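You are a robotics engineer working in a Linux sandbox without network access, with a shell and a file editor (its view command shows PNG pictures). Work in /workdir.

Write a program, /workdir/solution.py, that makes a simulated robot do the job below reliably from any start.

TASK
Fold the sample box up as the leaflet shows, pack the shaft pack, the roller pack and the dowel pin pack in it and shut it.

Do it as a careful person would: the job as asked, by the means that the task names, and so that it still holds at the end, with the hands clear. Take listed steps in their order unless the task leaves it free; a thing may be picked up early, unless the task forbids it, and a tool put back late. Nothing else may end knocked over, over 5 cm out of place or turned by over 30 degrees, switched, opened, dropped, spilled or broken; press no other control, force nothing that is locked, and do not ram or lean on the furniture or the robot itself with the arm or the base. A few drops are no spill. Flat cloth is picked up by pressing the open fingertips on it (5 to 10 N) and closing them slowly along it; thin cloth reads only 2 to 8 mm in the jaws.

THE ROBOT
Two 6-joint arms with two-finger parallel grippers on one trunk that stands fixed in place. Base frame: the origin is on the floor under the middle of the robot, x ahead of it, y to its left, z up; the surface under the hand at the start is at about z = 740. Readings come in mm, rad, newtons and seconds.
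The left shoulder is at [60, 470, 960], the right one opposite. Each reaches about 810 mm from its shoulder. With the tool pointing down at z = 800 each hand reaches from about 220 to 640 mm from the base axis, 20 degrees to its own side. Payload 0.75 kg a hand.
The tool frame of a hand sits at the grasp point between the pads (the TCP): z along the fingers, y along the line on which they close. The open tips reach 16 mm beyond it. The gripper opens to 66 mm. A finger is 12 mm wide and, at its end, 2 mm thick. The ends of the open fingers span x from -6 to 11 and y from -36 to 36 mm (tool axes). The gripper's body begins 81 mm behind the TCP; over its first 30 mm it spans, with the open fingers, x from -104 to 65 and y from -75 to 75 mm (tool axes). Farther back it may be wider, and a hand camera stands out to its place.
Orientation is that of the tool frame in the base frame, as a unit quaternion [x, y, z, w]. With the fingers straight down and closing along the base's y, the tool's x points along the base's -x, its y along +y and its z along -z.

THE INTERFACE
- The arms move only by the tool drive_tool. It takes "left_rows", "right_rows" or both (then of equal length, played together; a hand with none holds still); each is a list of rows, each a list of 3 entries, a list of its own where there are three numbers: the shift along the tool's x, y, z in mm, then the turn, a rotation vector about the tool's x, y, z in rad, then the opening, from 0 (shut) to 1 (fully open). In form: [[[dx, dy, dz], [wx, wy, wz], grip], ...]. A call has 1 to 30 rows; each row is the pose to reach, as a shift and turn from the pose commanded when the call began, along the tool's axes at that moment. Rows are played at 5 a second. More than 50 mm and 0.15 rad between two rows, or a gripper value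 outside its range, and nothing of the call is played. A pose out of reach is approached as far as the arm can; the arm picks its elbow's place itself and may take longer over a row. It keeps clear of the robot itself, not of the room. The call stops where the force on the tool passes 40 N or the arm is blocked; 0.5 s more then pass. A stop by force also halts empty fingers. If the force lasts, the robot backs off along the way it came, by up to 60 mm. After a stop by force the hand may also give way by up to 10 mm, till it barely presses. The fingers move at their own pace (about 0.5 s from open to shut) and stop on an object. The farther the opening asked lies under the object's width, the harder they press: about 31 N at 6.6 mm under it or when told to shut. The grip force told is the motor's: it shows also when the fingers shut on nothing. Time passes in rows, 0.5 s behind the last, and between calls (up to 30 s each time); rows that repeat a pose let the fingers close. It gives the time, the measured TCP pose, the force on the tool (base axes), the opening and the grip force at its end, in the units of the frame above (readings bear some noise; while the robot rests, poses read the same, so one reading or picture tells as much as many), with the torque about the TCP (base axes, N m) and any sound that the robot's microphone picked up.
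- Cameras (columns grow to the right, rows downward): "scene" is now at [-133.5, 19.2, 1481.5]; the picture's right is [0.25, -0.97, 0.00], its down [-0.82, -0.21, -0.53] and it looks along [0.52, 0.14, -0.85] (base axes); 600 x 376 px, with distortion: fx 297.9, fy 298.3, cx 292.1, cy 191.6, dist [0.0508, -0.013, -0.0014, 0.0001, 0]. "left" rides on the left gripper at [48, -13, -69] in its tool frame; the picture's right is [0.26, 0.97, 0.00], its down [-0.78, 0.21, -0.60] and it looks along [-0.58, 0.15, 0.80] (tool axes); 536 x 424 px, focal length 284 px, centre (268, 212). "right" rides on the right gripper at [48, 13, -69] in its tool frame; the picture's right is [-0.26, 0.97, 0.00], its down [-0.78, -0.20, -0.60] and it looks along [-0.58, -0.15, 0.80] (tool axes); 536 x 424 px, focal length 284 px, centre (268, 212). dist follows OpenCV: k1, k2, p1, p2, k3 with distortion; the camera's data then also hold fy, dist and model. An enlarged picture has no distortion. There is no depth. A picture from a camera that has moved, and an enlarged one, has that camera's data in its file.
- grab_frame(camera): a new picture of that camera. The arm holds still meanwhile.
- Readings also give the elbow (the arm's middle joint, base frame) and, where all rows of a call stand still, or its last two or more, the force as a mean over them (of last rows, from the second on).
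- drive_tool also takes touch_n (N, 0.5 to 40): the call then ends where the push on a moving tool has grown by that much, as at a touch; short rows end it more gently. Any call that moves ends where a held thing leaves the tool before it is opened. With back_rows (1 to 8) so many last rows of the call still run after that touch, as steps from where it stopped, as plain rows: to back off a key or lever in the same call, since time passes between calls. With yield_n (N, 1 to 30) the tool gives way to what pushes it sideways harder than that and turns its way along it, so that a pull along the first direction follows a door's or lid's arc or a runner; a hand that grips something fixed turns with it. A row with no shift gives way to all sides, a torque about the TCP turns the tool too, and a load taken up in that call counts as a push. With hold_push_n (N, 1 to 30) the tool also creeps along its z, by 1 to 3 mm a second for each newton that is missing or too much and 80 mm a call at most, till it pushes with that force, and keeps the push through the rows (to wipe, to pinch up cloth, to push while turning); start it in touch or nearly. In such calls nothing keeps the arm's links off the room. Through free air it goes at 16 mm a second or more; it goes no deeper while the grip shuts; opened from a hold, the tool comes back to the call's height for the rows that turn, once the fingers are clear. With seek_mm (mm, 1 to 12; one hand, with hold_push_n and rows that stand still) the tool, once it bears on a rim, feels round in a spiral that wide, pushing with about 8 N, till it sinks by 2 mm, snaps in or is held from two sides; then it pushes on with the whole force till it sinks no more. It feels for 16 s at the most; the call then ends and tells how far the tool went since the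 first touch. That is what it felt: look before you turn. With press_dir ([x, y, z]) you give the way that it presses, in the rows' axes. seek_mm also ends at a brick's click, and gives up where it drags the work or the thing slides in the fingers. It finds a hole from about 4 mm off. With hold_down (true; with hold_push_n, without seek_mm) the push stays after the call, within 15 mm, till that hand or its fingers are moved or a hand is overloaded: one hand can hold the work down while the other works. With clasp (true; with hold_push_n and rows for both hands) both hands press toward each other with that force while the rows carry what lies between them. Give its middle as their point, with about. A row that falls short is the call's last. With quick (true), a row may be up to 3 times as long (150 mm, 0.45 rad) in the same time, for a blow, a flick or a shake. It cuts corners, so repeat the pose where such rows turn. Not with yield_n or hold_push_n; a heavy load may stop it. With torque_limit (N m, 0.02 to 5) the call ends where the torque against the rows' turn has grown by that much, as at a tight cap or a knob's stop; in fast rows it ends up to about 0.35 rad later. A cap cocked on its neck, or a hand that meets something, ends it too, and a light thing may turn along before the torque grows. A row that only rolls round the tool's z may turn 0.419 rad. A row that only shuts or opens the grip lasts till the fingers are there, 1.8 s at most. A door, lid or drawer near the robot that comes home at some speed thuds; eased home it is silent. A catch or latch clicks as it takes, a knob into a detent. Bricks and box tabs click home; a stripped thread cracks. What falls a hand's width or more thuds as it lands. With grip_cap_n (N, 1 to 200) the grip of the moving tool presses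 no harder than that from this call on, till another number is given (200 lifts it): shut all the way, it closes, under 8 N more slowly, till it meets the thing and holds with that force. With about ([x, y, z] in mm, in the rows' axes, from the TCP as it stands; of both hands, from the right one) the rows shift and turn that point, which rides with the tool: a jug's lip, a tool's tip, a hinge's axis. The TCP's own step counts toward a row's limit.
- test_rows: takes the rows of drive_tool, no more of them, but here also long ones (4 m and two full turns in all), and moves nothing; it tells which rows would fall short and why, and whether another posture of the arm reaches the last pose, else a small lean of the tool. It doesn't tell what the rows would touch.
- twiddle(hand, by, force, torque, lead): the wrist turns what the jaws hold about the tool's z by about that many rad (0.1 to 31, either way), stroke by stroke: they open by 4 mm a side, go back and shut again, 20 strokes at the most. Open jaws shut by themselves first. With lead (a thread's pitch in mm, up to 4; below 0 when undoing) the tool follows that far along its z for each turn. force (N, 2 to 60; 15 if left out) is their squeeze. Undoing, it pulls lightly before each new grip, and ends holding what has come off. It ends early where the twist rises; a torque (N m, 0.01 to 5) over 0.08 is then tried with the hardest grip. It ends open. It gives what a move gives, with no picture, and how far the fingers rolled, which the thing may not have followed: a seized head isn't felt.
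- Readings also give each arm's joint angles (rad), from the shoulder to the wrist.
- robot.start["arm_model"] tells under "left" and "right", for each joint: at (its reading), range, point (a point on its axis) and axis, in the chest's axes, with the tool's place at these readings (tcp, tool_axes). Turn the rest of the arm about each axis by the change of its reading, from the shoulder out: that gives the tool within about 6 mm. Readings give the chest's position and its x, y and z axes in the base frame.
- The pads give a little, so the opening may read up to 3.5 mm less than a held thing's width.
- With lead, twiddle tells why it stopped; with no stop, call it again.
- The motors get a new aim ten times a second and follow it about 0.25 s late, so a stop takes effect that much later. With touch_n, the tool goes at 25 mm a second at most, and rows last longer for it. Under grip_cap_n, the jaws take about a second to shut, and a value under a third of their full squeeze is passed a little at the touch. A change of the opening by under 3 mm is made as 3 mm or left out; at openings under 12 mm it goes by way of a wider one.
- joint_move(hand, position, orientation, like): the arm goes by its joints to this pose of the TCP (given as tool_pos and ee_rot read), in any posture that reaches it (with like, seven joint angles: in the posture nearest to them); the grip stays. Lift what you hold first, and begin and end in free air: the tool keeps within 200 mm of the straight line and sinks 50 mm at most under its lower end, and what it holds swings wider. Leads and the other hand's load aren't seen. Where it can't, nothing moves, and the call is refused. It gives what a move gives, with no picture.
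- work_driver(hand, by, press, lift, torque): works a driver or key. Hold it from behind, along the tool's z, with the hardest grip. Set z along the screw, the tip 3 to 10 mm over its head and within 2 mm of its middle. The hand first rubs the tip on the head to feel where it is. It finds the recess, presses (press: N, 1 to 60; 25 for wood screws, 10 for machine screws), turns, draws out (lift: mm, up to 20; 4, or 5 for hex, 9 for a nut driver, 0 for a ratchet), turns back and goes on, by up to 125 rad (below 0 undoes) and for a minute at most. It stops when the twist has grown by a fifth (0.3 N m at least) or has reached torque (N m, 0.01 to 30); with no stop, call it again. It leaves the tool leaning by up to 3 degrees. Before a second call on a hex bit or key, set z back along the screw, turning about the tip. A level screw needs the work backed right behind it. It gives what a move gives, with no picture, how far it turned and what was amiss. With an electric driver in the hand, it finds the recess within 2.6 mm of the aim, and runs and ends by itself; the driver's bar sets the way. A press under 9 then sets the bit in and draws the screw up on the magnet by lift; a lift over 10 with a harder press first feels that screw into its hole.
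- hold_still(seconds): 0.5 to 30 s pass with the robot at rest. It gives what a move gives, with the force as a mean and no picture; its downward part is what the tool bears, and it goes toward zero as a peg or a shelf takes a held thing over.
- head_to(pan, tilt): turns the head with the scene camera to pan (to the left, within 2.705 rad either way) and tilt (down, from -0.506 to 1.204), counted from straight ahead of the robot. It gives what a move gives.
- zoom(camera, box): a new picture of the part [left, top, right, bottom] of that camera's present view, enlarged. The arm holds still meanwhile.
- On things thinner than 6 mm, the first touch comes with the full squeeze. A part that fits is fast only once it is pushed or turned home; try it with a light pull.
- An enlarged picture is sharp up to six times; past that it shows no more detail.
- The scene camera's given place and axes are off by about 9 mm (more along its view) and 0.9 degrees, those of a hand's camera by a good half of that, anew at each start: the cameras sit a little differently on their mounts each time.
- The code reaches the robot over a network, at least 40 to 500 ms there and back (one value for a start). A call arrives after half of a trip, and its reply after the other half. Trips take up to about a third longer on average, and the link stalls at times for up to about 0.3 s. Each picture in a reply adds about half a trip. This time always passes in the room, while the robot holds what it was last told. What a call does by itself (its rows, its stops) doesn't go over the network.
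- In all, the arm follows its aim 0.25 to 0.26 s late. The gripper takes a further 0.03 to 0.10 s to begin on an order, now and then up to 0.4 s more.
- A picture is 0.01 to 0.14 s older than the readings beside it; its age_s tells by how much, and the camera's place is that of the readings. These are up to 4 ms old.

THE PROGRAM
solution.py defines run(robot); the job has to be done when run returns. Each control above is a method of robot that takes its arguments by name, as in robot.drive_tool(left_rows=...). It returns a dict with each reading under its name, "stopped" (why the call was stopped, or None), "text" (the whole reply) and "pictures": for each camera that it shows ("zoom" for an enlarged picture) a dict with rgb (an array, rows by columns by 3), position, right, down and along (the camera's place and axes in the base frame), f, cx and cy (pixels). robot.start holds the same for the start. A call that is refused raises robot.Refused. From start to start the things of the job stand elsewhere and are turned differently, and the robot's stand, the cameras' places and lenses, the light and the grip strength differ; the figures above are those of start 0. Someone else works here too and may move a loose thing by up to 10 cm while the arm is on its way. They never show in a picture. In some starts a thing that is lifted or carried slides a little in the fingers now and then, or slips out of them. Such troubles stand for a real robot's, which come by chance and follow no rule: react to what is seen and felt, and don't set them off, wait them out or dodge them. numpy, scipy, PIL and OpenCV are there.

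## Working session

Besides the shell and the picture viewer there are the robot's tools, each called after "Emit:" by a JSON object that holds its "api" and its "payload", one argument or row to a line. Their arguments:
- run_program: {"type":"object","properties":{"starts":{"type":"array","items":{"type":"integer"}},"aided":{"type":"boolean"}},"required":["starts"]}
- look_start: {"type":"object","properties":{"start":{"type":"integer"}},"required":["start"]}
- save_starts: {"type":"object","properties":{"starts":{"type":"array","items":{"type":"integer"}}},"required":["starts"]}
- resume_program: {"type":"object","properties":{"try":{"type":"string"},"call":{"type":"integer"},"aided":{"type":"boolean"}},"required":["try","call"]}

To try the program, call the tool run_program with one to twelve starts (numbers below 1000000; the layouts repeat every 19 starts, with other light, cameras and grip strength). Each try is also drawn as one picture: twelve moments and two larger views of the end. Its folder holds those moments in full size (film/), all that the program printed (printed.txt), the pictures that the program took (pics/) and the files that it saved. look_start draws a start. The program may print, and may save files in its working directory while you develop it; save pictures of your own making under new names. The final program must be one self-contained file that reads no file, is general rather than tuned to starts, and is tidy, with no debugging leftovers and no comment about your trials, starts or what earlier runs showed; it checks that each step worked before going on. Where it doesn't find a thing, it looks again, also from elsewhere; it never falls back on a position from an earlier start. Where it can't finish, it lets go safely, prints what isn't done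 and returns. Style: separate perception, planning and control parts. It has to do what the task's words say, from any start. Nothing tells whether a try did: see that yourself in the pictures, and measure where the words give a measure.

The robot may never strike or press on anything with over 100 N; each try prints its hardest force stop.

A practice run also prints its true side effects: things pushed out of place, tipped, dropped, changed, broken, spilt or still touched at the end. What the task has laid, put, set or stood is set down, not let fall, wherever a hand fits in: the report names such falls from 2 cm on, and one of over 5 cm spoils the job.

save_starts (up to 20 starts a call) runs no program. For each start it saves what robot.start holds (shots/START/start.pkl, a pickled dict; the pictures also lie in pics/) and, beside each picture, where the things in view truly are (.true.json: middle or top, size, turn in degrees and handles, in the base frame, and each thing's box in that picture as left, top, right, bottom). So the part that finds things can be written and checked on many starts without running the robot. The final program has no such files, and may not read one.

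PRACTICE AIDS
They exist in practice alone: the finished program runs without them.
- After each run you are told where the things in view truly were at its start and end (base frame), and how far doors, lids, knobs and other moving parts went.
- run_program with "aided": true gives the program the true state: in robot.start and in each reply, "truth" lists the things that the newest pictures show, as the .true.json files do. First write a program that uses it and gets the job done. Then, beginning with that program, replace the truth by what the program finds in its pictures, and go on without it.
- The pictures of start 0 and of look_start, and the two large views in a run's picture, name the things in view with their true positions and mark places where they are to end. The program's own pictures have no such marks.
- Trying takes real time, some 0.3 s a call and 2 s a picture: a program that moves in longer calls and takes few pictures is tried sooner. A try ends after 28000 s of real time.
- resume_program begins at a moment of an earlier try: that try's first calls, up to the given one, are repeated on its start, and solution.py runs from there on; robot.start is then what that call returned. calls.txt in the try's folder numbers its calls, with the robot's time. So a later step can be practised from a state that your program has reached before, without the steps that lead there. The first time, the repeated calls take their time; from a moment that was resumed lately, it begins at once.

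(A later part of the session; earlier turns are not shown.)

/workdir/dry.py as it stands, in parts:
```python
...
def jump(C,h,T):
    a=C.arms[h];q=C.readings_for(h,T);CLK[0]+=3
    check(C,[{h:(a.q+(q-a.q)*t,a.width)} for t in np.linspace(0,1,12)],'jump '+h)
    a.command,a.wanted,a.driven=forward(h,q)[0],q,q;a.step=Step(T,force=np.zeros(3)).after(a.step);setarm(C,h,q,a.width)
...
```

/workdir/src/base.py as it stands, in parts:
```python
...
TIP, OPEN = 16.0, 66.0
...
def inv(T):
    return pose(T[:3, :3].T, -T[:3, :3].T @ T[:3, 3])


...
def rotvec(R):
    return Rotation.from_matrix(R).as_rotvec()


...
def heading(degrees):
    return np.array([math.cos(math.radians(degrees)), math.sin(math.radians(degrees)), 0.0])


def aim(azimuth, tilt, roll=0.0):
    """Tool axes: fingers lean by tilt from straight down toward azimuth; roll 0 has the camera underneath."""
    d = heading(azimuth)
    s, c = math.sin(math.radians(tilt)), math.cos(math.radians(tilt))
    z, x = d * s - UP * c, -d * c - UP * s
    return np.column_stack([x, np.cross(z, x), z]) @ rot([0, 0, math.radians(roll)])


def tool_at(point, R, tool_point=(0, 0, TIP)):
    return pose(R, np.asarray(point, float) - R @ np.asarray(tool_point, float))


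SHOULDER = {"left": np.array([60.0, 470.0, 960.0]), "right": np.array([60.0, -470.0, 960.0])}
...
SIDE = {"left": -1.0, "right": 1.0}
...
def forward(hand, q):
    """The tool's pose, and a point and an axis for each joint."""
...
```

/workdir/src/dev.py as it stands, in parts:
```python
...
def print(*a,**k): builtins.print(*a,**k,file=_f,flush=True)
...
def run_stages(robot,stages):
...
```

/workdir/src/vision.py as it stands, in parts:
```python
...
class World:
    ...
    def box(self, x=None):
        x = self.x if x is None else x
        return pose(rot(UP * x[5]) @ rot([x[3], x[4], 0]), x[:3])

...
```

```bash
cd /workdir && cat runs/012_start10/log.txt | cut -c1-230
```

```text
  #3  left s=0.83 n=136 z=4 [345.7  99.8] -9.9  | T [347.0, 102.0, 741.0] -10.0 0 
  #5  left s=0.93 n=153 z=4 [346.2  97.1] -10.3  | T [347.0, 102.0, 741.0] -10.0 0 
  #7  left s=0.72 n=123 z=1 [345.7  97.6] -10.2  | T [347.0, 102.0, 741.0] -10.0 0 
  #9  left s=0.87 n=99 z=1 [345.3  97.7] -10.1  | T [347.0, 102.0, 741.0] -10.0 0 
  #11  left s=0.83 n=173 z=3 [345.1  98.2] -10.2  | T [347.0, 102.0, 741.0] -10.0 0 
  #13  left s=0.83 n=104 z=0 [345.2  98.2] -10.2  | T [347.0, 102.0, 741.0] -10.0 0 
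skip 30 [258.83 -84.6  880.38]
skip 30 [344.44  65.48 869.1 ]
  #16  right s=0.56 n=113 z=2 [344.6  97.9] -10.3  | T [347.0, 102.0, 741.0] -10.0 0 
  #18  right s=0.77 n=182 z=2 [344.8  98. ] -10.3  | T [347.0, 102.0, 741.0] -10.0 0 
skip 60 [ 180.79 -141.63  902.8 ]
  #20  right s=0.83 n=176 z=3 [345.3  98.7] -10.2  | T [347.0, 102.0, 741.0] -10.0 0 
[-0.01 -0.01  0.01  0.05 -0.01 -0.01 -0.9   1.05 -2.91  0.01 -0.   -0.    0.  ] [0.   0.   0.   0.   0.   0.01 0.71 0.66 0.68 0.   0.   0.01 0.  ]
[-0.01 -0.    0.    0.02  0.03 -0.05 -0.7  -1.67  4.98  0.    0.01  0.   -0.  ] [0.   0.   0.01 0.   0.   0.01 0.91 1.03 1.35 0.   0.   0.01 0.  ]
== checkpoint calib call 21 t=28.6
#24 press l t=33.0 tip=[-0.9 41.3  3.3] d=[-0.9  1.3  0.3] a=[ 0.2  0.2 -0. ] F=[-3.  4. 12.] f=[ 0.3 -0.4 -4.6] w=65.8 g=0.1
  #25  left s=0.72 n=62 z=0 [345.2  98.5] -10.0  | T [347.0, 102.0, 741.0] -10.0 0 
#26 dragged l t=35.8 tip=[19.7 11.1  3.3] d=[2.9 6.5 0.3] a=[-0.1  0.1  1.3] F=[-7.  9. 12.] f=[-0.6 -0.2 -0.1] w=65.8 g=0.0
  #27  left NOFIT [369.9  66. ] 5.3  | T [361.0, 78.0, 741.0] -8.0 0 
#30 settled l t=39.4 tip=[-7.6 32.   3.5] d=[-3.3 -2.7  0.5] a=[-0.   0.2  0.1] F=[-5. 10. 13.] f=[ 0.  -0.6 -4. ] w=65.5 g=0.2
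  #32  left s=0.81 n=111 z=13 [351.2  67.4] -8.8  | T [355.0, 72.0, 742.0] -9.0 0 
  #34  left s=0.84 n=179 z=6 [352.4  68.6] -8.9  | T [355.0, 72.0, 742.0] -9.0 0 
== checkpoint drag call 34 t=42.5
#39 press r t=49.9 tip=[  0.4 -62.1   7.3] d=[ 0.4 -2.1  0.5] a=[-0.7 -0.3  0.3] F=[-1.  0. 19.] f=[ 1.7  4.4 -9.3] w=65.8 g=0.0
  #40  left s=0.81 n=137 z=0 [353.1  68.9] -9.0  | T [356.0, 72.0, 741.0] -9.0 0 
  #41  right NOFIT [353.1  68.9] -9.0  | T [356.0, 72.0, 741.0] -9.0 0 
== checkpoint hold call 41 t=49.9
#46 above l t=56.7 tip=[117.   43.6  10.8] d=[-2.6 -0.6 -2.6] a=[0.2 0.4 0.2] F=[ 7. -3. -4.] f=[ 0.5 -0.1  1.2] w=66.1 g=0.0
#47 down l t=58.4 tip=[117.4  43.8   4.5] d=[-2.1 -0.4  1.1] a=[ 1.2 -0.3 -0.5] F=[-2. -1. 22.] f=[ 0.9  0.  -4.2] w=66.1 g=0.0
#48 pinched l t=65.0 tip=[117.4  43.6   4.4] d=[-2.1 -0.6  1. ] a=[ 1.2 -0.4 -0.6] F=[-9.  3. 21.] f=[ 1.1 -0.1 -4.5] w=65.8 g=2.4
inset 11.949735605875759
#49 lifted l t=69.9 tip=[101.1  49.2  13.6] d=[-7.6  5.  -9.5] a=[0.9 1.4 0.3] F=[ 2. -1. -1.] f=[ 6.  -3.7 -4.5] w=0.9 g=0.1
  #50  right NOFIT [353.1  68.9] -9.0 sideR=45~15 | T [355.0, 72.0, 741.0] -9.0 0 
  #52  right s=0.46 n=15 z=4 [353.1  69. ] -8.9 sideR=2~3 | T [355.0, 72.0, 741.0] -9.0 0 
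#54 push60 l t=77.6 tip=[83.5 40.3 31.5] d=[-6.7 -3.7 -4.7] a=[ 0.3  0.9 -0.3] F=[12. -6. -4.] f=[-0.4  0.3  4.1] w=66.1 g=0.1
#57 settled l t=80.9 tip=[89.8 44.  37.2] d=[-0.4  0.   1. ] a=[-0.  -0.1  0.1] F=[10. -5. -5.] f=[ 0.2 -0.3  2.5] w=66.1 g=0.0
  #58  right NOFIT [353.1  69. ] -8.9 sideR=60~8 | T [357.0, 71.0, 741.0] -9.0 0 
  #60  right NOFIT [353.1  69. ] -8.9 sideR=42~10 | T [357.0, 71.0, 741.0] -9.0 0 
#62 push90 l t=87.0 tip=[58.2 40.9 39.5] d=[-6.9 -3.1 -4.5] a=[ 0.2  1.4 -0.3] F=[11. -6. -4.] f=[ 0.8 -0.4  0.4] w=66.1 g=0.1
#63 settled l t=88.1 tip=[64.6 45.3 44.5] d=[-0.5  1.3  0.5] a=[ 0.1 -0.  -0. ] F=[ 8. -5. -5.] f=[ 0.4 -0.3  1.2] w=66.1 g=0.0
  #64  right NOFIT [353.1  69. ] -8.9 sideR=90~8 | T [357.0, 71.0, 741.0] -9.0 0 
  #66  right NOFIT [353.1  69. ] -8.9 sideR=72~10 | T [357.0, 71.0, 741.0] -9.0 0 
#68 push105 l t=93.6 tip=[48.1 42.4 38.1] d=[-6.5 -1.7 -4.5] a=[ 0.5  0.8 -0.3] F=[10. -6. -4.] f=[-1.   0.6  5.1] w=66.1 g=0.0
#69 settled l t=94.7 tip=[54.9 44.5 43.8] d=[0.4 0.5 1.1] a=[-0.2  0.1  0.2] F=[ 3. -1. -5.] f=[-0.4  0.1  1.8] w=66.1 g=0.0
  #70  right NOFIT [353.1  69. ] -8.9 sideR=105~8 | T [357.0, 71.0, 741.0] -9.0 0 
  #72  right NOFIT [353.1  69. ] -8.9 sideR=87~10 | T [357.0, 71.0, 741.0] -9.0 0 
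== checkpoint side1 call 73 t=98.9
   EXTRA 75 [('left hand out of reach, approached as far as the arm can', "row 3 (row 3: the arm would meet the robot's body; short by 21.0 mm and 0.0 rad)")]
Traceback (most recent call last):
  File "solution.py", line 896, in run_stages
    f(J); checkpoint(J,f.__name__)
    ~^^^
  File "solution.py", line 945, in side2
    def side2(J): side(J,'sideL',(110,))
                  ~~~~^^^^^^^^^^^^^^^^^^
  File "solution.py", line 932, in side
    J.pinch_lift('left',panel,fork); J.moved(1,0.3);E.look('right')
    ~~~~~~~~~~~~^^^^^^^^^^^^^^^^^^^
  File "solution.py", line 810, in pinch_lift
    C.go(hand, Step(raised(T, 10), OPEN))
    ~~~~^^^^^^^^^^^^^^^^^^^^^^^^^^^^^^^^^
  File "solution.py", line 583, in go
    self.play({hand: path}, **options)
    ~~~~~~~~~^^^^^^^^^^^^^^^^^^^^^^^^^
  File "solution.py", line 858, in g
    fn(self,*a,**k)
    ~~^^^^^^^^^^^^^
  File "solution.py", line 613, in play
    raise Stopped(trouble)
<run_path>.Stopped: row 3 (row 3: the arm would meet the robot's body; short by 21.0 mm and 0.0 rad)

#75 fail l t=102.0 tip=[-120.7   44.3   35.7] d=[0. 0. 0.] a=[0. 0. 0.] F=[ 1. -1.  4.] f=[-0.4  0.9  0.5] w=66.1 g=0.1
#75 fail r t=102.0 tip=[  1.1 -63.6   8.2] d=[ 1.7 -3.   1.4] a=[-0.7 -0.2  0.1] F=[-2. -2. 21.] f=[  2.3   6.7 -10.6] w=65.8 g=0.0
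```

View /workdir/runs/012_start10/film.png

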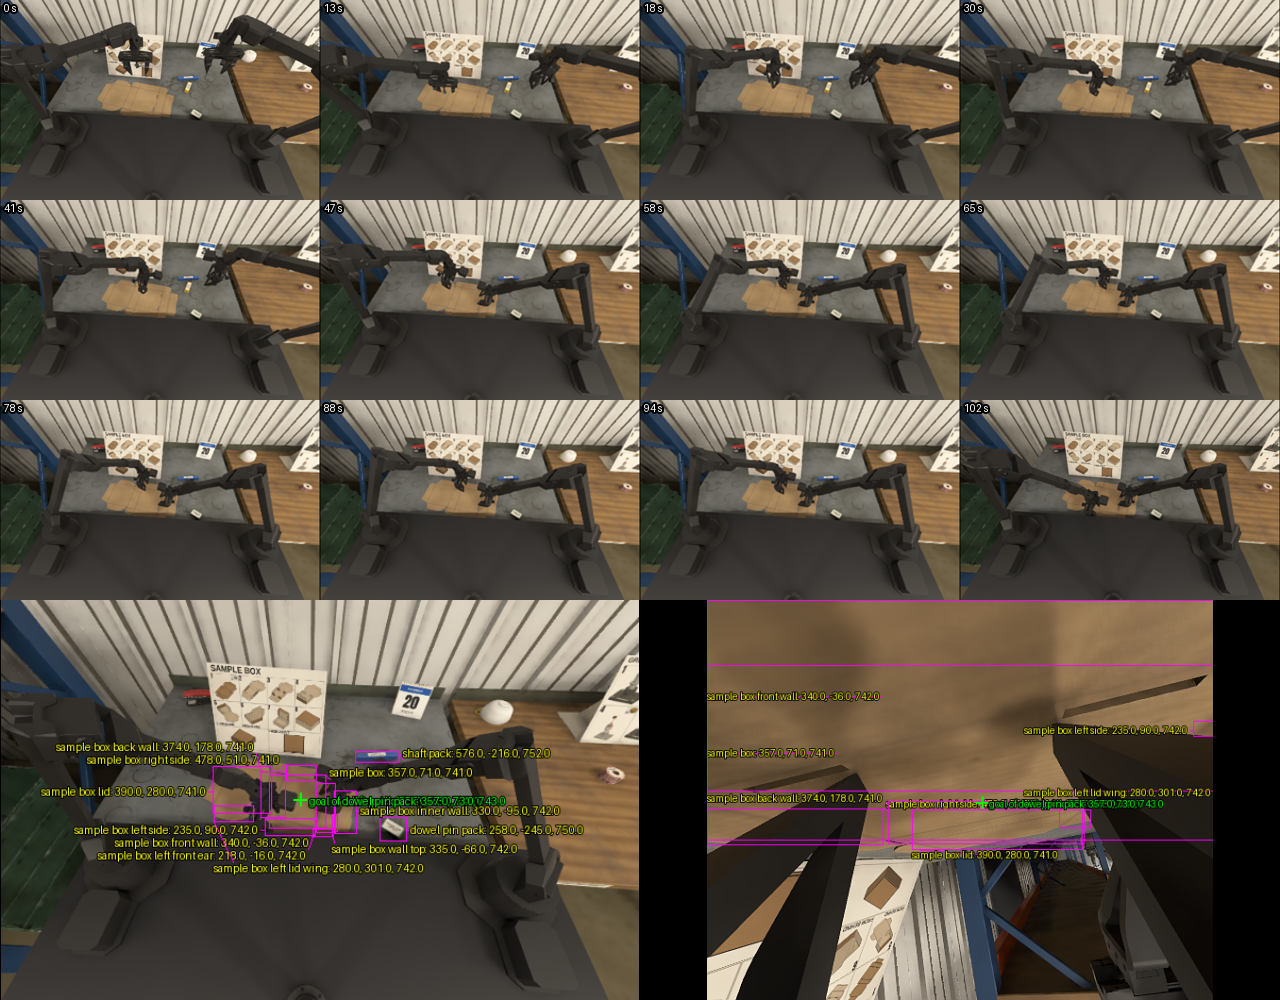

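```bash
cd /workdir && cp exp.py exp_sides.py
cat > exp.py <<'E'
import re
def probe(J,h,path):
    a=J.control.arms[h]
    rows=[[(D:=inv(a.command)@T)[:3,3].tolist(),rotvec(D[:3,:3]).tolist(),1.0] for T in path]
    r=J.robot.test_rows(**{h+'_rows':rows}); return r['text']
def first(t):
    m=re.search(r'row (\d+)',t); return int(m.group(1)) if m else None
def main(J):
    C=J.control; out=[]
    C.jump('right',tool_at([330,-330,950],aim(30,0)))
    C.jump('left',tool_at([400,100,900],aim(-60,0)))
    k=0
    for az,tilt,roll in ((-90,0,0),(-90,15,0),(-80,0,0),(-100,0,0),(0,0,0),(180,0,0),(60,0,0),(0,20,90),(0,40,90),(180,20,-90),(0,30,0),(-90,40,0)):
        for y in (100,):
            line=[]
            for z in (3,30,60,90,120,160,200):
                xs=np.arange(340,195,-5.);path=[tool_at([x,y,740+z],aim(az,tilt,roll)) for x in xs]
                t=probe(J,'left',path);n=first(t)
                if k<2: print(t)
                k+=1
                line.append(xs[n-1] if n else 0); out.append(('body',az,tilt,roll,y,z,line[-1],t))
            print(az,tilt,roll,y,line)
    for y in (-20,200,300):
        print(y,[(lambda n: 340-5*(n-1) if n else 0)(first(probe(J,'left',[tool_at([x,y,740+z],aim(-90,0)) for x in np.arange(340,195,-5.)]))) for z in (3,60,120)])
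    C.jump('left',tool_at([400,250,900],aim(-60,0)))
    H=tool_at([380,0,800],aim(90,40)); C.jump('right',H)
    for az,tilt,roll,x,z in ((-90,0,0,380,0),(-90,40,0,380,0),(0,0,0,380,0),(-90,15,0,450,40),(-90,15,0,500,0),(60,0,0,380,0)):
        ys=np.arange(220,-70,-10.);t=probe(J,'left',[tool_at([x,y,800+z],aim(az,tilt,roll)) for y in ys]);n=first(t)
        print('hands',az,tilt,roll,x,z,ys[n-1] if n else None,t[:200]); out.append(('hand',az,tilt,roll,x,z,ys[n-1] if n else None,C.arms['right'].q))
    pickle.dump(out,open('probe.pkl','wb'))
def run(robot): run_stages(robot,[main])
E
./mk exp.py
```

```text
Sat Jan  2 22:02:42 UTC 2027
```

Emit:
{"api": "run_program", "payload": {
  "starts": [7],
  "aided": true
}}

```text
start 7: the program ran to its end; ended at 39 s after 103 calls; force stops 0; side effects: none; picture: runs/013_start7/film.png
truly, at the start (base frame, mm): sample box middle [375.0, 147.0, 741.0], turned 2.0 degrees; shaft pack middle [523.0, -166.0, 752.0], turned -11.0 degrees; sample box inside top [375.0, 149.0, 743.0], turned 2.0 degrees; roller pack middle [375.0, -222.0, 754.0], turned -45.0 degrees; dowel pin pack middle [537.0, -327.0, 750.0], turned 166.0 degrees; sample box left side middle [252.0, 143.0, 741.0], turned to 0.0 degrees (shut 90.0, open 0.0); sample box front wall middle [379.0, 39.0, 741.0], turned to -0.0 degrees (shut 90.0, open 0.0); sample box back wall middle [372.0, 255.0, 741.0], turned to -0.0 degrees (shut 90.0, open 0.0); sample box left front ear middle [256.0, 36.0, 741.0], turned to -0.0 degrees (shut 90.0, open 0.0); sample box left back ear middle [249.0, 251.0, 741.0], turned to 0.0 degrees (shut 90.0, open 0.0); sample box wall top middle [379.0, 9.0, 741.0], turned to -0.0 degrees (shut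 90.0, open 0.0); sample box inner wall middle [380.0, -20.0, 741.0], turned to -0.0 degrees (shut 90.0, open 0.0); sample box right side middle [498.0, 151.0, 741.0], turned to 0.0 degrees (shut 90.0, open 0.0); sample box right front ear middle [501.0, 43.0, 741.0], turned to -0.0 degrees (shut 90.0, open 0.0); sample box right back ear middle [495.0, 258.0, 741.0], turned to 0.0 degrees (shut 90.0, open 0.0); sample box lid middle [369.0, 358.0, 741.0], turned to 0.0 degrees (shut 90.0, open 0.0)
truly, at the end (base frame, mm): sample box middle [375.0, 147.0, 741.0], turned 2.0 degrees; shaft pack middle [523.0, -166.0, 752.0], turned -11.0 degrees; sample box inside top [375.0, 149.0, 743.0], turned 2.0 degrees; roller pack middle [375.0, -222.0, 754.0], turned -45.0 degrees; dowel pin pack middle [537.0, -327.0, 750.0], turned 166.0 degrees; sample box inner wall middle [380.0, -20.0, 741.0], turned to -0.0 degrees (shut 90.0, open 0.0); sample box wall top middle [379.0, 9.0, 741.0], turned to -0.0 degrees (shut 90.0, open 0.0); sample box front wall middle [379.0, 39.0, 741.0], turned to -0.0 degrees (shut 90.0, open 0.0); sample box left front ear middle [256.0, 36.0, 741.0], turned to -0.0 degrees (shut 90.0, open 0.0); sample box right front ear middle [501.0, 43.0, 741.0], turned to -0.0 degrees (shut 90.0, open 0.0); sample box back wall middle [372.0, 255.0, 741.0], turned to -0.0 degrees (shut 90.0, open 0.0); sample box right back ear middle [495.0, 258.0, 741.0], turned to 0.0 degrees (shut 90.0, open 0.0); sample box lid middle [369.0, 358.0, 741.0], turned to 0.0 degrees (shut 90.0, open 0.0); sample box left side middle [252.0, 143.0, 741.0], turned to 0.0 degrees (shut 90.0, open 0.0); sample box right side middle [498.0, 151.0, 741.0], turned to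 0.0 degrees (shut 90.0, open 0.0); sample box right lid wing middle [481.0, 365.0, 741.0], turned to 0.0 degrees (shut 90.0, open 0.0)
truly, parts that move: sample box left side turns from 90 (shut) to 0 (open) degrees: 0 at the start, 0 to 0 on the way, 0 at the end; sample box front wall turns from 90 (shut) to 0 (open) degrees: -0 at the start, -0 to -0 on the way, -0 at the end; sample box back wall turns from 90 (shut) to 0 (open) degrees: -0 at the start, -0 to -0 on the way, -0 at the end; sample box left front ear turns from 90 (shut) to 0 (open) degrees: -0 at the start, -0 to -0 on the way, -0 at the end; sample box left back ear turns from 90 (shut) to 0 (open) degrees: 0 at the start, 0 to 0 on the way, 0 at the end; sample box wall top turns from 90 (shut) to 0 (open) degrees: -0 at the start, -0 to -0 on the way, -0 at the end; sample box inner wall turns from 90 (shut) to 0 (open) degrees: -0 at the start, -0 to -0 on the way, -0 at the end; sample box right side turns from 90 (shut) to 0 (open) degrees: 0 at the start, 0 to 0 on the way, 0 at the end
```

```bash
cd /workdir && cut -c1-420 runs/013_start7/log.txt | grep -v "^left_\|^right_"; tail -3 runs/013_start7/calls.txt
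```

```text
left hand would fall short: row 19, 20, 21, 22, 23, 24, 25, 26, 27, 28, 29 (row 19: the arm would meet the robot's body; short by 3.0 mm and 0.0 rad; no clear posture reaches the last pose from here)
left hand would fall short: row 23, 24, 25, 26, 27, 28, 29 (row 23: the arm would meet the robot's body; short by 8.0 mm and 0.0 rad; no clear posture reaches the last pose from here)
-90 0 0 100 [np.float64(250.0), np.float64(230.0), np.float64(225.0), np.float64(210.0), 0, 0, 0]
-90 15 0 100 [np.float64(250.0), np.float64(230.0), np.float64(225.0), np.float64(210.0), 0, 0, 0]
-80 0 0 100 [np.float64(250.0), np.float64(235.0), np.float64(225.0), np.float64(210.0), 0, 0, 0]
-100 0 0 100 [np.float64(250.0), np.float64(235.0), np.float64(225.0), np.float64(210.0), 0, 0, 0]
0 0 0 100 [np.float64(230.0), np.float64(200.0), 0, 0, 0, 0, 0]
180 0 0 100 [np.float64(200.0), np.float64(200.0), 0, 0, 0, 0, 0]
60 0 0 100 [np.float64(245.0), np.float64(235.0), np.float64(225.0), np.float64(210.0), 0, 0, 0]
0 20 90 100 [np.float64(280.0), np.float64(275.0), np.float64(245.0), np.float64(220.0), 0, 0, 0]
0 40 90 100 [np.float64(305.0), np.float64(305.0), np.float64(300.0), np.float64(250.0), 0, 0, 0]
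180 20 -90 100 [np.float64(210.0), np.float64(210.0), np.float64(205.0), 0, 0, 0, 0]
0 30 0 100 [np.float64(280.0), np.float64(280.0), np.float64(215.0), 0, 0, 0, 0]
-90 40 0 100 [np.float64(250.0), np.float64(250.0), np.float64(230.0), np.float64(215.0), 0, 0, 0]
-20 [250, 225, 0]
200 [250, 225, 0]
300 [250, 225, 0]
hands -90 0 0 380 0 50.0 left hand would fall short: row 18, 19, 20, 21, 22, 23, 24, 25, 26, 27, 28, 29 (row 18: the arm would meet the other arm; short by 5.0 mm and 0.0 rad; no clear posture reaches the last pose from here;
hands -90 40 0 380 0 None every row is in reach
hands 0 0 0 380 0 50.0 left hand would fall short: row 18, 19, 20, 21, 22, 23, 24, 25, 26, 27, 28, 29 (row 18: the arm would meet the other arm; short by 5.0 mm and 0.0 rad; no clear posture reaches the last pose from here)
hands -90 15 0 450 40 -50.0 left hand would fall short: row 28, 29 (row 28: joint 2 at its end (1 is at the shoulder); short by 8.0 mm and 0.0 rad; no clear posture reaches the last pose from here; it does with the tool turned b
hands -90 15 0 500 0 -10.0 left hand would fall short: row 24, 25, 26, 27, 28, 29 (row 24: joint 2 at its end (1 is at the shoulder); short by 11.0 mm and 0.0 rad; no clear posture reaches the last pose from here; it does with 
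hands 60 0 0 380 0 50.0 left hand would fall short: row 18, 19, 20, 21, 22, 23, 24, 25, 26, 27, 28, 29 (row 18: the arm would meet the other arm; short by 5.0 mm and 0.0 rad; no clear posture reaches the last pose from here)
== checkpoint main call 103 t=36.8
101 38.2 s test_rows
102 38.5 s test_rows
103 38.8 s test_rows
```

```bash
cd /workdir
cat > t7.py <<'E'
import pickle,glob,sys
exec(open('src/base.py').read())
np.set_printoptions(suppress=True,linewidth=200,precision=2)
R=[]
for f in sorted(glob.glob('runs/*/lags.pkl')):
    for n,kind,h,qc,q,way,wanted,force,F,trim in pickle.load(open(f,'rb')):
        if qc is None or np.abs(force).max()>0: continue
        P=forward(h,q)[1];T=forward(h,q)[0];rad=lambda p:(p-SHOULDER[h])@heading(np.degrees(q[0])*SIDE[h])/1e3
        R.append(np.r_[np.degrees(q-qc),way,rad(P[2]),rad(P[3]),rad(T[:3,3]),kind=='jump',h=='left',int(f[5:8]),n])
R=np.array(R);print(len(R))
if len(sys.argv)>1:print(R)
for j in range(6):
  for s in(1,-1):
    m=(R[:,6+j]*s>0.95)&(np.abs(R[:,j])<4);r=R[m]
    A=np.c_[np.ones(len(r)),r[:,13]-0.5] if j==1 else np.c_[np.ones(len(r)),r[:,13]-r[:,12]-0.28,r[:,14]-r[:,13]] if j==2 else np.c_[np.ones(len(r)),r[:,14]-r[:,13]] if j==4 else np.ones((len(r),1))
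    c=np.linalg.lstsq(A,r[:,j],rcond=None)[0];e=A@c-r[:,j];print(j,s,len(r),c,'res',e.std().round(2),'jump',r[r[:,15]==1,j].mean().round(2),'play',r[r[:,15]==0,j].mean().round(2))
E
python3 t7.py 1 2>/dev/null
```

```text
38
[[-0.    1.42 -0.5   0.    0.64  0.03 -1.   -1.    1.    0.   -1.   -1.    0.03  0.32  0.32  1.    0.   12.    1.  ]
 [-0.13  1.75 -0.32  0.14  0.47  0.35  1.   -1.    1.   -0.2  -1.   -1.    0.14  0.4   0.4   1.    1.   12.    2.  ]
 [-0.02  0.48  0.5  -0.1  -0.12 -0.42 -1.    1.   -1.    1.    1.    1.    0.23  0.52  0.47  1.    1.   12.    4.  ]
 [ 0.19  1.58  0.08 -0.41  0.04  0.29 -1.   -1.    1.    1.   -1.   -1.    0.12  0.36  0.43  1.    1.   12.    6.  ]
 [-0.07  1.41  0.69  0.12 -0.33  0.03  1.   -1.   -1.   -1.    1.    1.    0.11  0.36  0.37  1.    1.   12.    8.  ]
 [ 0.1   0.37  0.69 -0.38 -0.2   0.39 -1.    1.   -1.    1.    1.   -1.    0.17  0.44  0.43  1.    1.   12.   10.  ]
 [-0.06  0.54  0.57  0.21 -0.28 -0.26  1.    1.   -1.   -1.    1.    1.    0.23  0.5   0.44  1.    1.   12.   12.  ]
 [ 0.08  1.19 -0.1   0.09  0.39 -0.21 -1.   -1.    1.   -1.   -1.    1.    0.02  0.3   0.3   1.    1.   12.   14.  ]
 [-0.1   0.36  1.01 -0.31  0.03  0.26  1.    1.   -1.    1.   -1.   -1.    0.2   0.46  0.54  1.    0.   12.   15.  ]
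 [ 0.3   0.44  0.78 -0.67 -0.18 -0.18 -1.    1.   -1.    1.    1.    1.    0.22  0.5   0.53  1.    0.   12.   17.  ]
 [-0.05  2.04  0.1   0.26 -0.2  -0.56  1.   -1.    1.   -1.    1.    1.    0.22  0.5   0.5   1.    0.   12.   19.  ]
 [ 0.17  1.42 -0.08 -0.33  0.23  0.25 -1.   -1.    1.    1.   -1.   -1.    0.03  0.31  0.37  1.    0.   12.   21.  ]
 [-0.09  0.28  0.63 -0.05  0.39  0.01  1.    1.   -1.    0.07 -1.   -1.    0.19  0.44  0.44  1.    1.   12.   22.  ]
 [-0.09  0.33 -0.16 -0.16  0.45 -0.16  1.    1.    1.    0.07 -1.   -1.    0.22  0.44  0.44  0.    1.   12.   23.  ]
 [-0.15  2.04  0.4   0.08  0.32 -0.48 -1.   -1.   -1.   -1.    1.    1.    0.21  0.48  0.48  0.    1.   12.   31.  ]
 [ 0.02  1.72  0.04 -0.05  0.01  0.44 -1.   -1.    1.    0.07 -1.   -1.    0.16  0.43  0.43  1.    1.   12.   33.  ]
 [-0.01  0.35  0.91 -0.2   0.21 -0.24  1.    1.   -1.    1.   -1.   -1.    0.2   0.43  0.55  1.    0.   12.   35.  ]
 [-0.01  0.25  0.71 -1.5   0.08  1.38  1.    1.   -1.    1.   -1.   -1.    0.24  0.43  0.54  0.    0.   12.   36.  ]
 [ 0.26  0.41  0.48 -0.35 -0.27  0.24 -1.    1.   -1.    1.    1.   -1.    0.24  0.43  0.55  0.    0.   12.   37.  ]
 [ 0.26  1.97 -0.37 -0.63 -0.23  0.67 -1.   -1.    1.   -1.    1.    1.    0.24  0.43  0.54  0.    0.   12.   38.  ]
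 [ 0.03  0.33  1.05 -0.36 -0.4   0.23 -1.    1.   -1.    1.    1.   -1.    0.26  0.54  0.56  1.    1.   12.   42.  ]
 [ 0.03  0.45  0.17 -0.14  0.17  0.05 -1.    1.    1.    1.   -1.   -1.    0.27  0.54  0.56  0.    1.   12.   43.  ]
 [ 0.13  2.08  0.08 -0.2   0.17  0.05  1.   -1.   -1.    1.   -1.   -1.    0.27  0.54  0.56  0.    1.   12.   44.  ]
 [ 0.09  2.32 -0.65 -0.21  0.29 -0.06 -1.   -1.    1.    1.   -1.   -1.    0.27  0.54  0.56  0.    1.   12.   45.  ]
 [ 0.07  2.55 -0.65 -0.21  0.4   0.29  1.   -1.    1.    1.   -1.    1.    0.27  0.54  0.56  0.    1.   12.   46.  ]
 [-0.06  1.5   0.53 -0.5   0.27  0.4   1.   -1.   -1.   -1.   -1.    1.    0.23  0.43  0.55  0.    1.   12.   51.  ]
 [ 0.03 -1.35  1.11  0.08  0.78 -0.1  -1.    1.   -1.    1.    1.   -1.    0.27  0.54  0.56  0.    1.   12.   53.  ]
 [ 0.2   0.61  0.38 -0.16 -0.06  0.46 -1.    1.   -1.   -0.82  1.   -1.    0.26  0.52  0.55  0.    1.   12.   59.  ]
 [ 0.13  0.53  0.7  -0.02 -0.24  0.09 -1.    1.   -1.   -1.    1.    1.    0.26  0.53  0.55  0.    1.   12.   61.  ]
 [ 0.12  0.36  1.01 -0.13 -0.28  0.16 -1.    1.   -1.   -1.    1.   -1.    0.26  0.51  0.54  0.    1.   12.   65.  ]
 [-0.1   2.06  0.02 -0.11  0.18 -0.12  1.   -1.    1.   -1.   -1.    1.    0.25  0.51  0.53  0.    1.   12.   67.  ]
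 [ 0.18  0.31  0.91 -0.05 -0.29  0.07 -1.    1.   -1.   -1.    1.   -1.    0.25  0.51  0.53  0.    1.   12.   71.  ]
 [ 0.18  2.29  0.44 -0.13 -0.1  -0.07 -1.   -1.   -1.   -1.    1.    1.    0.23  0.51  0.53  0.    1.   12.   73.  ]
 [-0.11  1.51 -0.18 -0.08  0.35 -0.07  1.   -1.    1.    0.28 -1.    1.    0.12  0.34  0.38  1.    1.   12.   74.  ]
 [ 0.2   1.44 -0.28  0.    0.4   0.12 -1.   -1.    1.    0.   -1.   -1.    0.02  0.3   0.3   1.    0.   13.    1.  ]
 [ 0.3   0.31  0.97 -0.11  0.19  0.31 -1.    1.   -1.   -0.   -1.   -1.    0.21  0.5   0.5   1.    1.   13.    2.  ]
 [-0.02  1.71 -0.1  -0.02  0.12  0.27 -1.   -1.    1.    0.2  -1.   -1.    0.13  0.4   0.4   1.    1.   13.   96.  ]
 [-0.09  0.43  0.75 -0.63  0.1   0.28  1.    1.   -1.    1.   -1.   -1.    0.23  0.46  0.55  1.    0.   13.   97.  ]]
0 1 15 [-0.05] res 0.07 jump -0.08 play -0.01
0 -1 23 [0.12] res 0.11 jump 0.11 play 0.12
1 1 19 [ 0.28 -1.73] res 0.39 jump 0.39 play 0.21
1 -1 19 [2.11 4.07] res 0.13 jump 1.56 play 2.1
2 1 16 [-0.18  1.04  0.64] res 0.25 jump -0.14 play -0.27
2 -1 22 [0.73 6.39 3.68] res 0.23 jump 0.78 play 0.61
3 1 16 [-0.37] res 0.34 jump -0.38 play -0.36
3 -1 12 [-0.07] res 0.25 jump 0.17 play -0.19
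4 1 16 [-0.12 -0.39] res 0.28 jump -0.24 play -0.04
4 -1 22 [ 0.31 -1.7 ] res 0.14 jump 0.25 play 0.25
5 1 14 [-0.06] res 0.33 jump -0.24 play 0.11
5 -1 24 [0.21] res 0.31 jump 0.21 play 0.21
```

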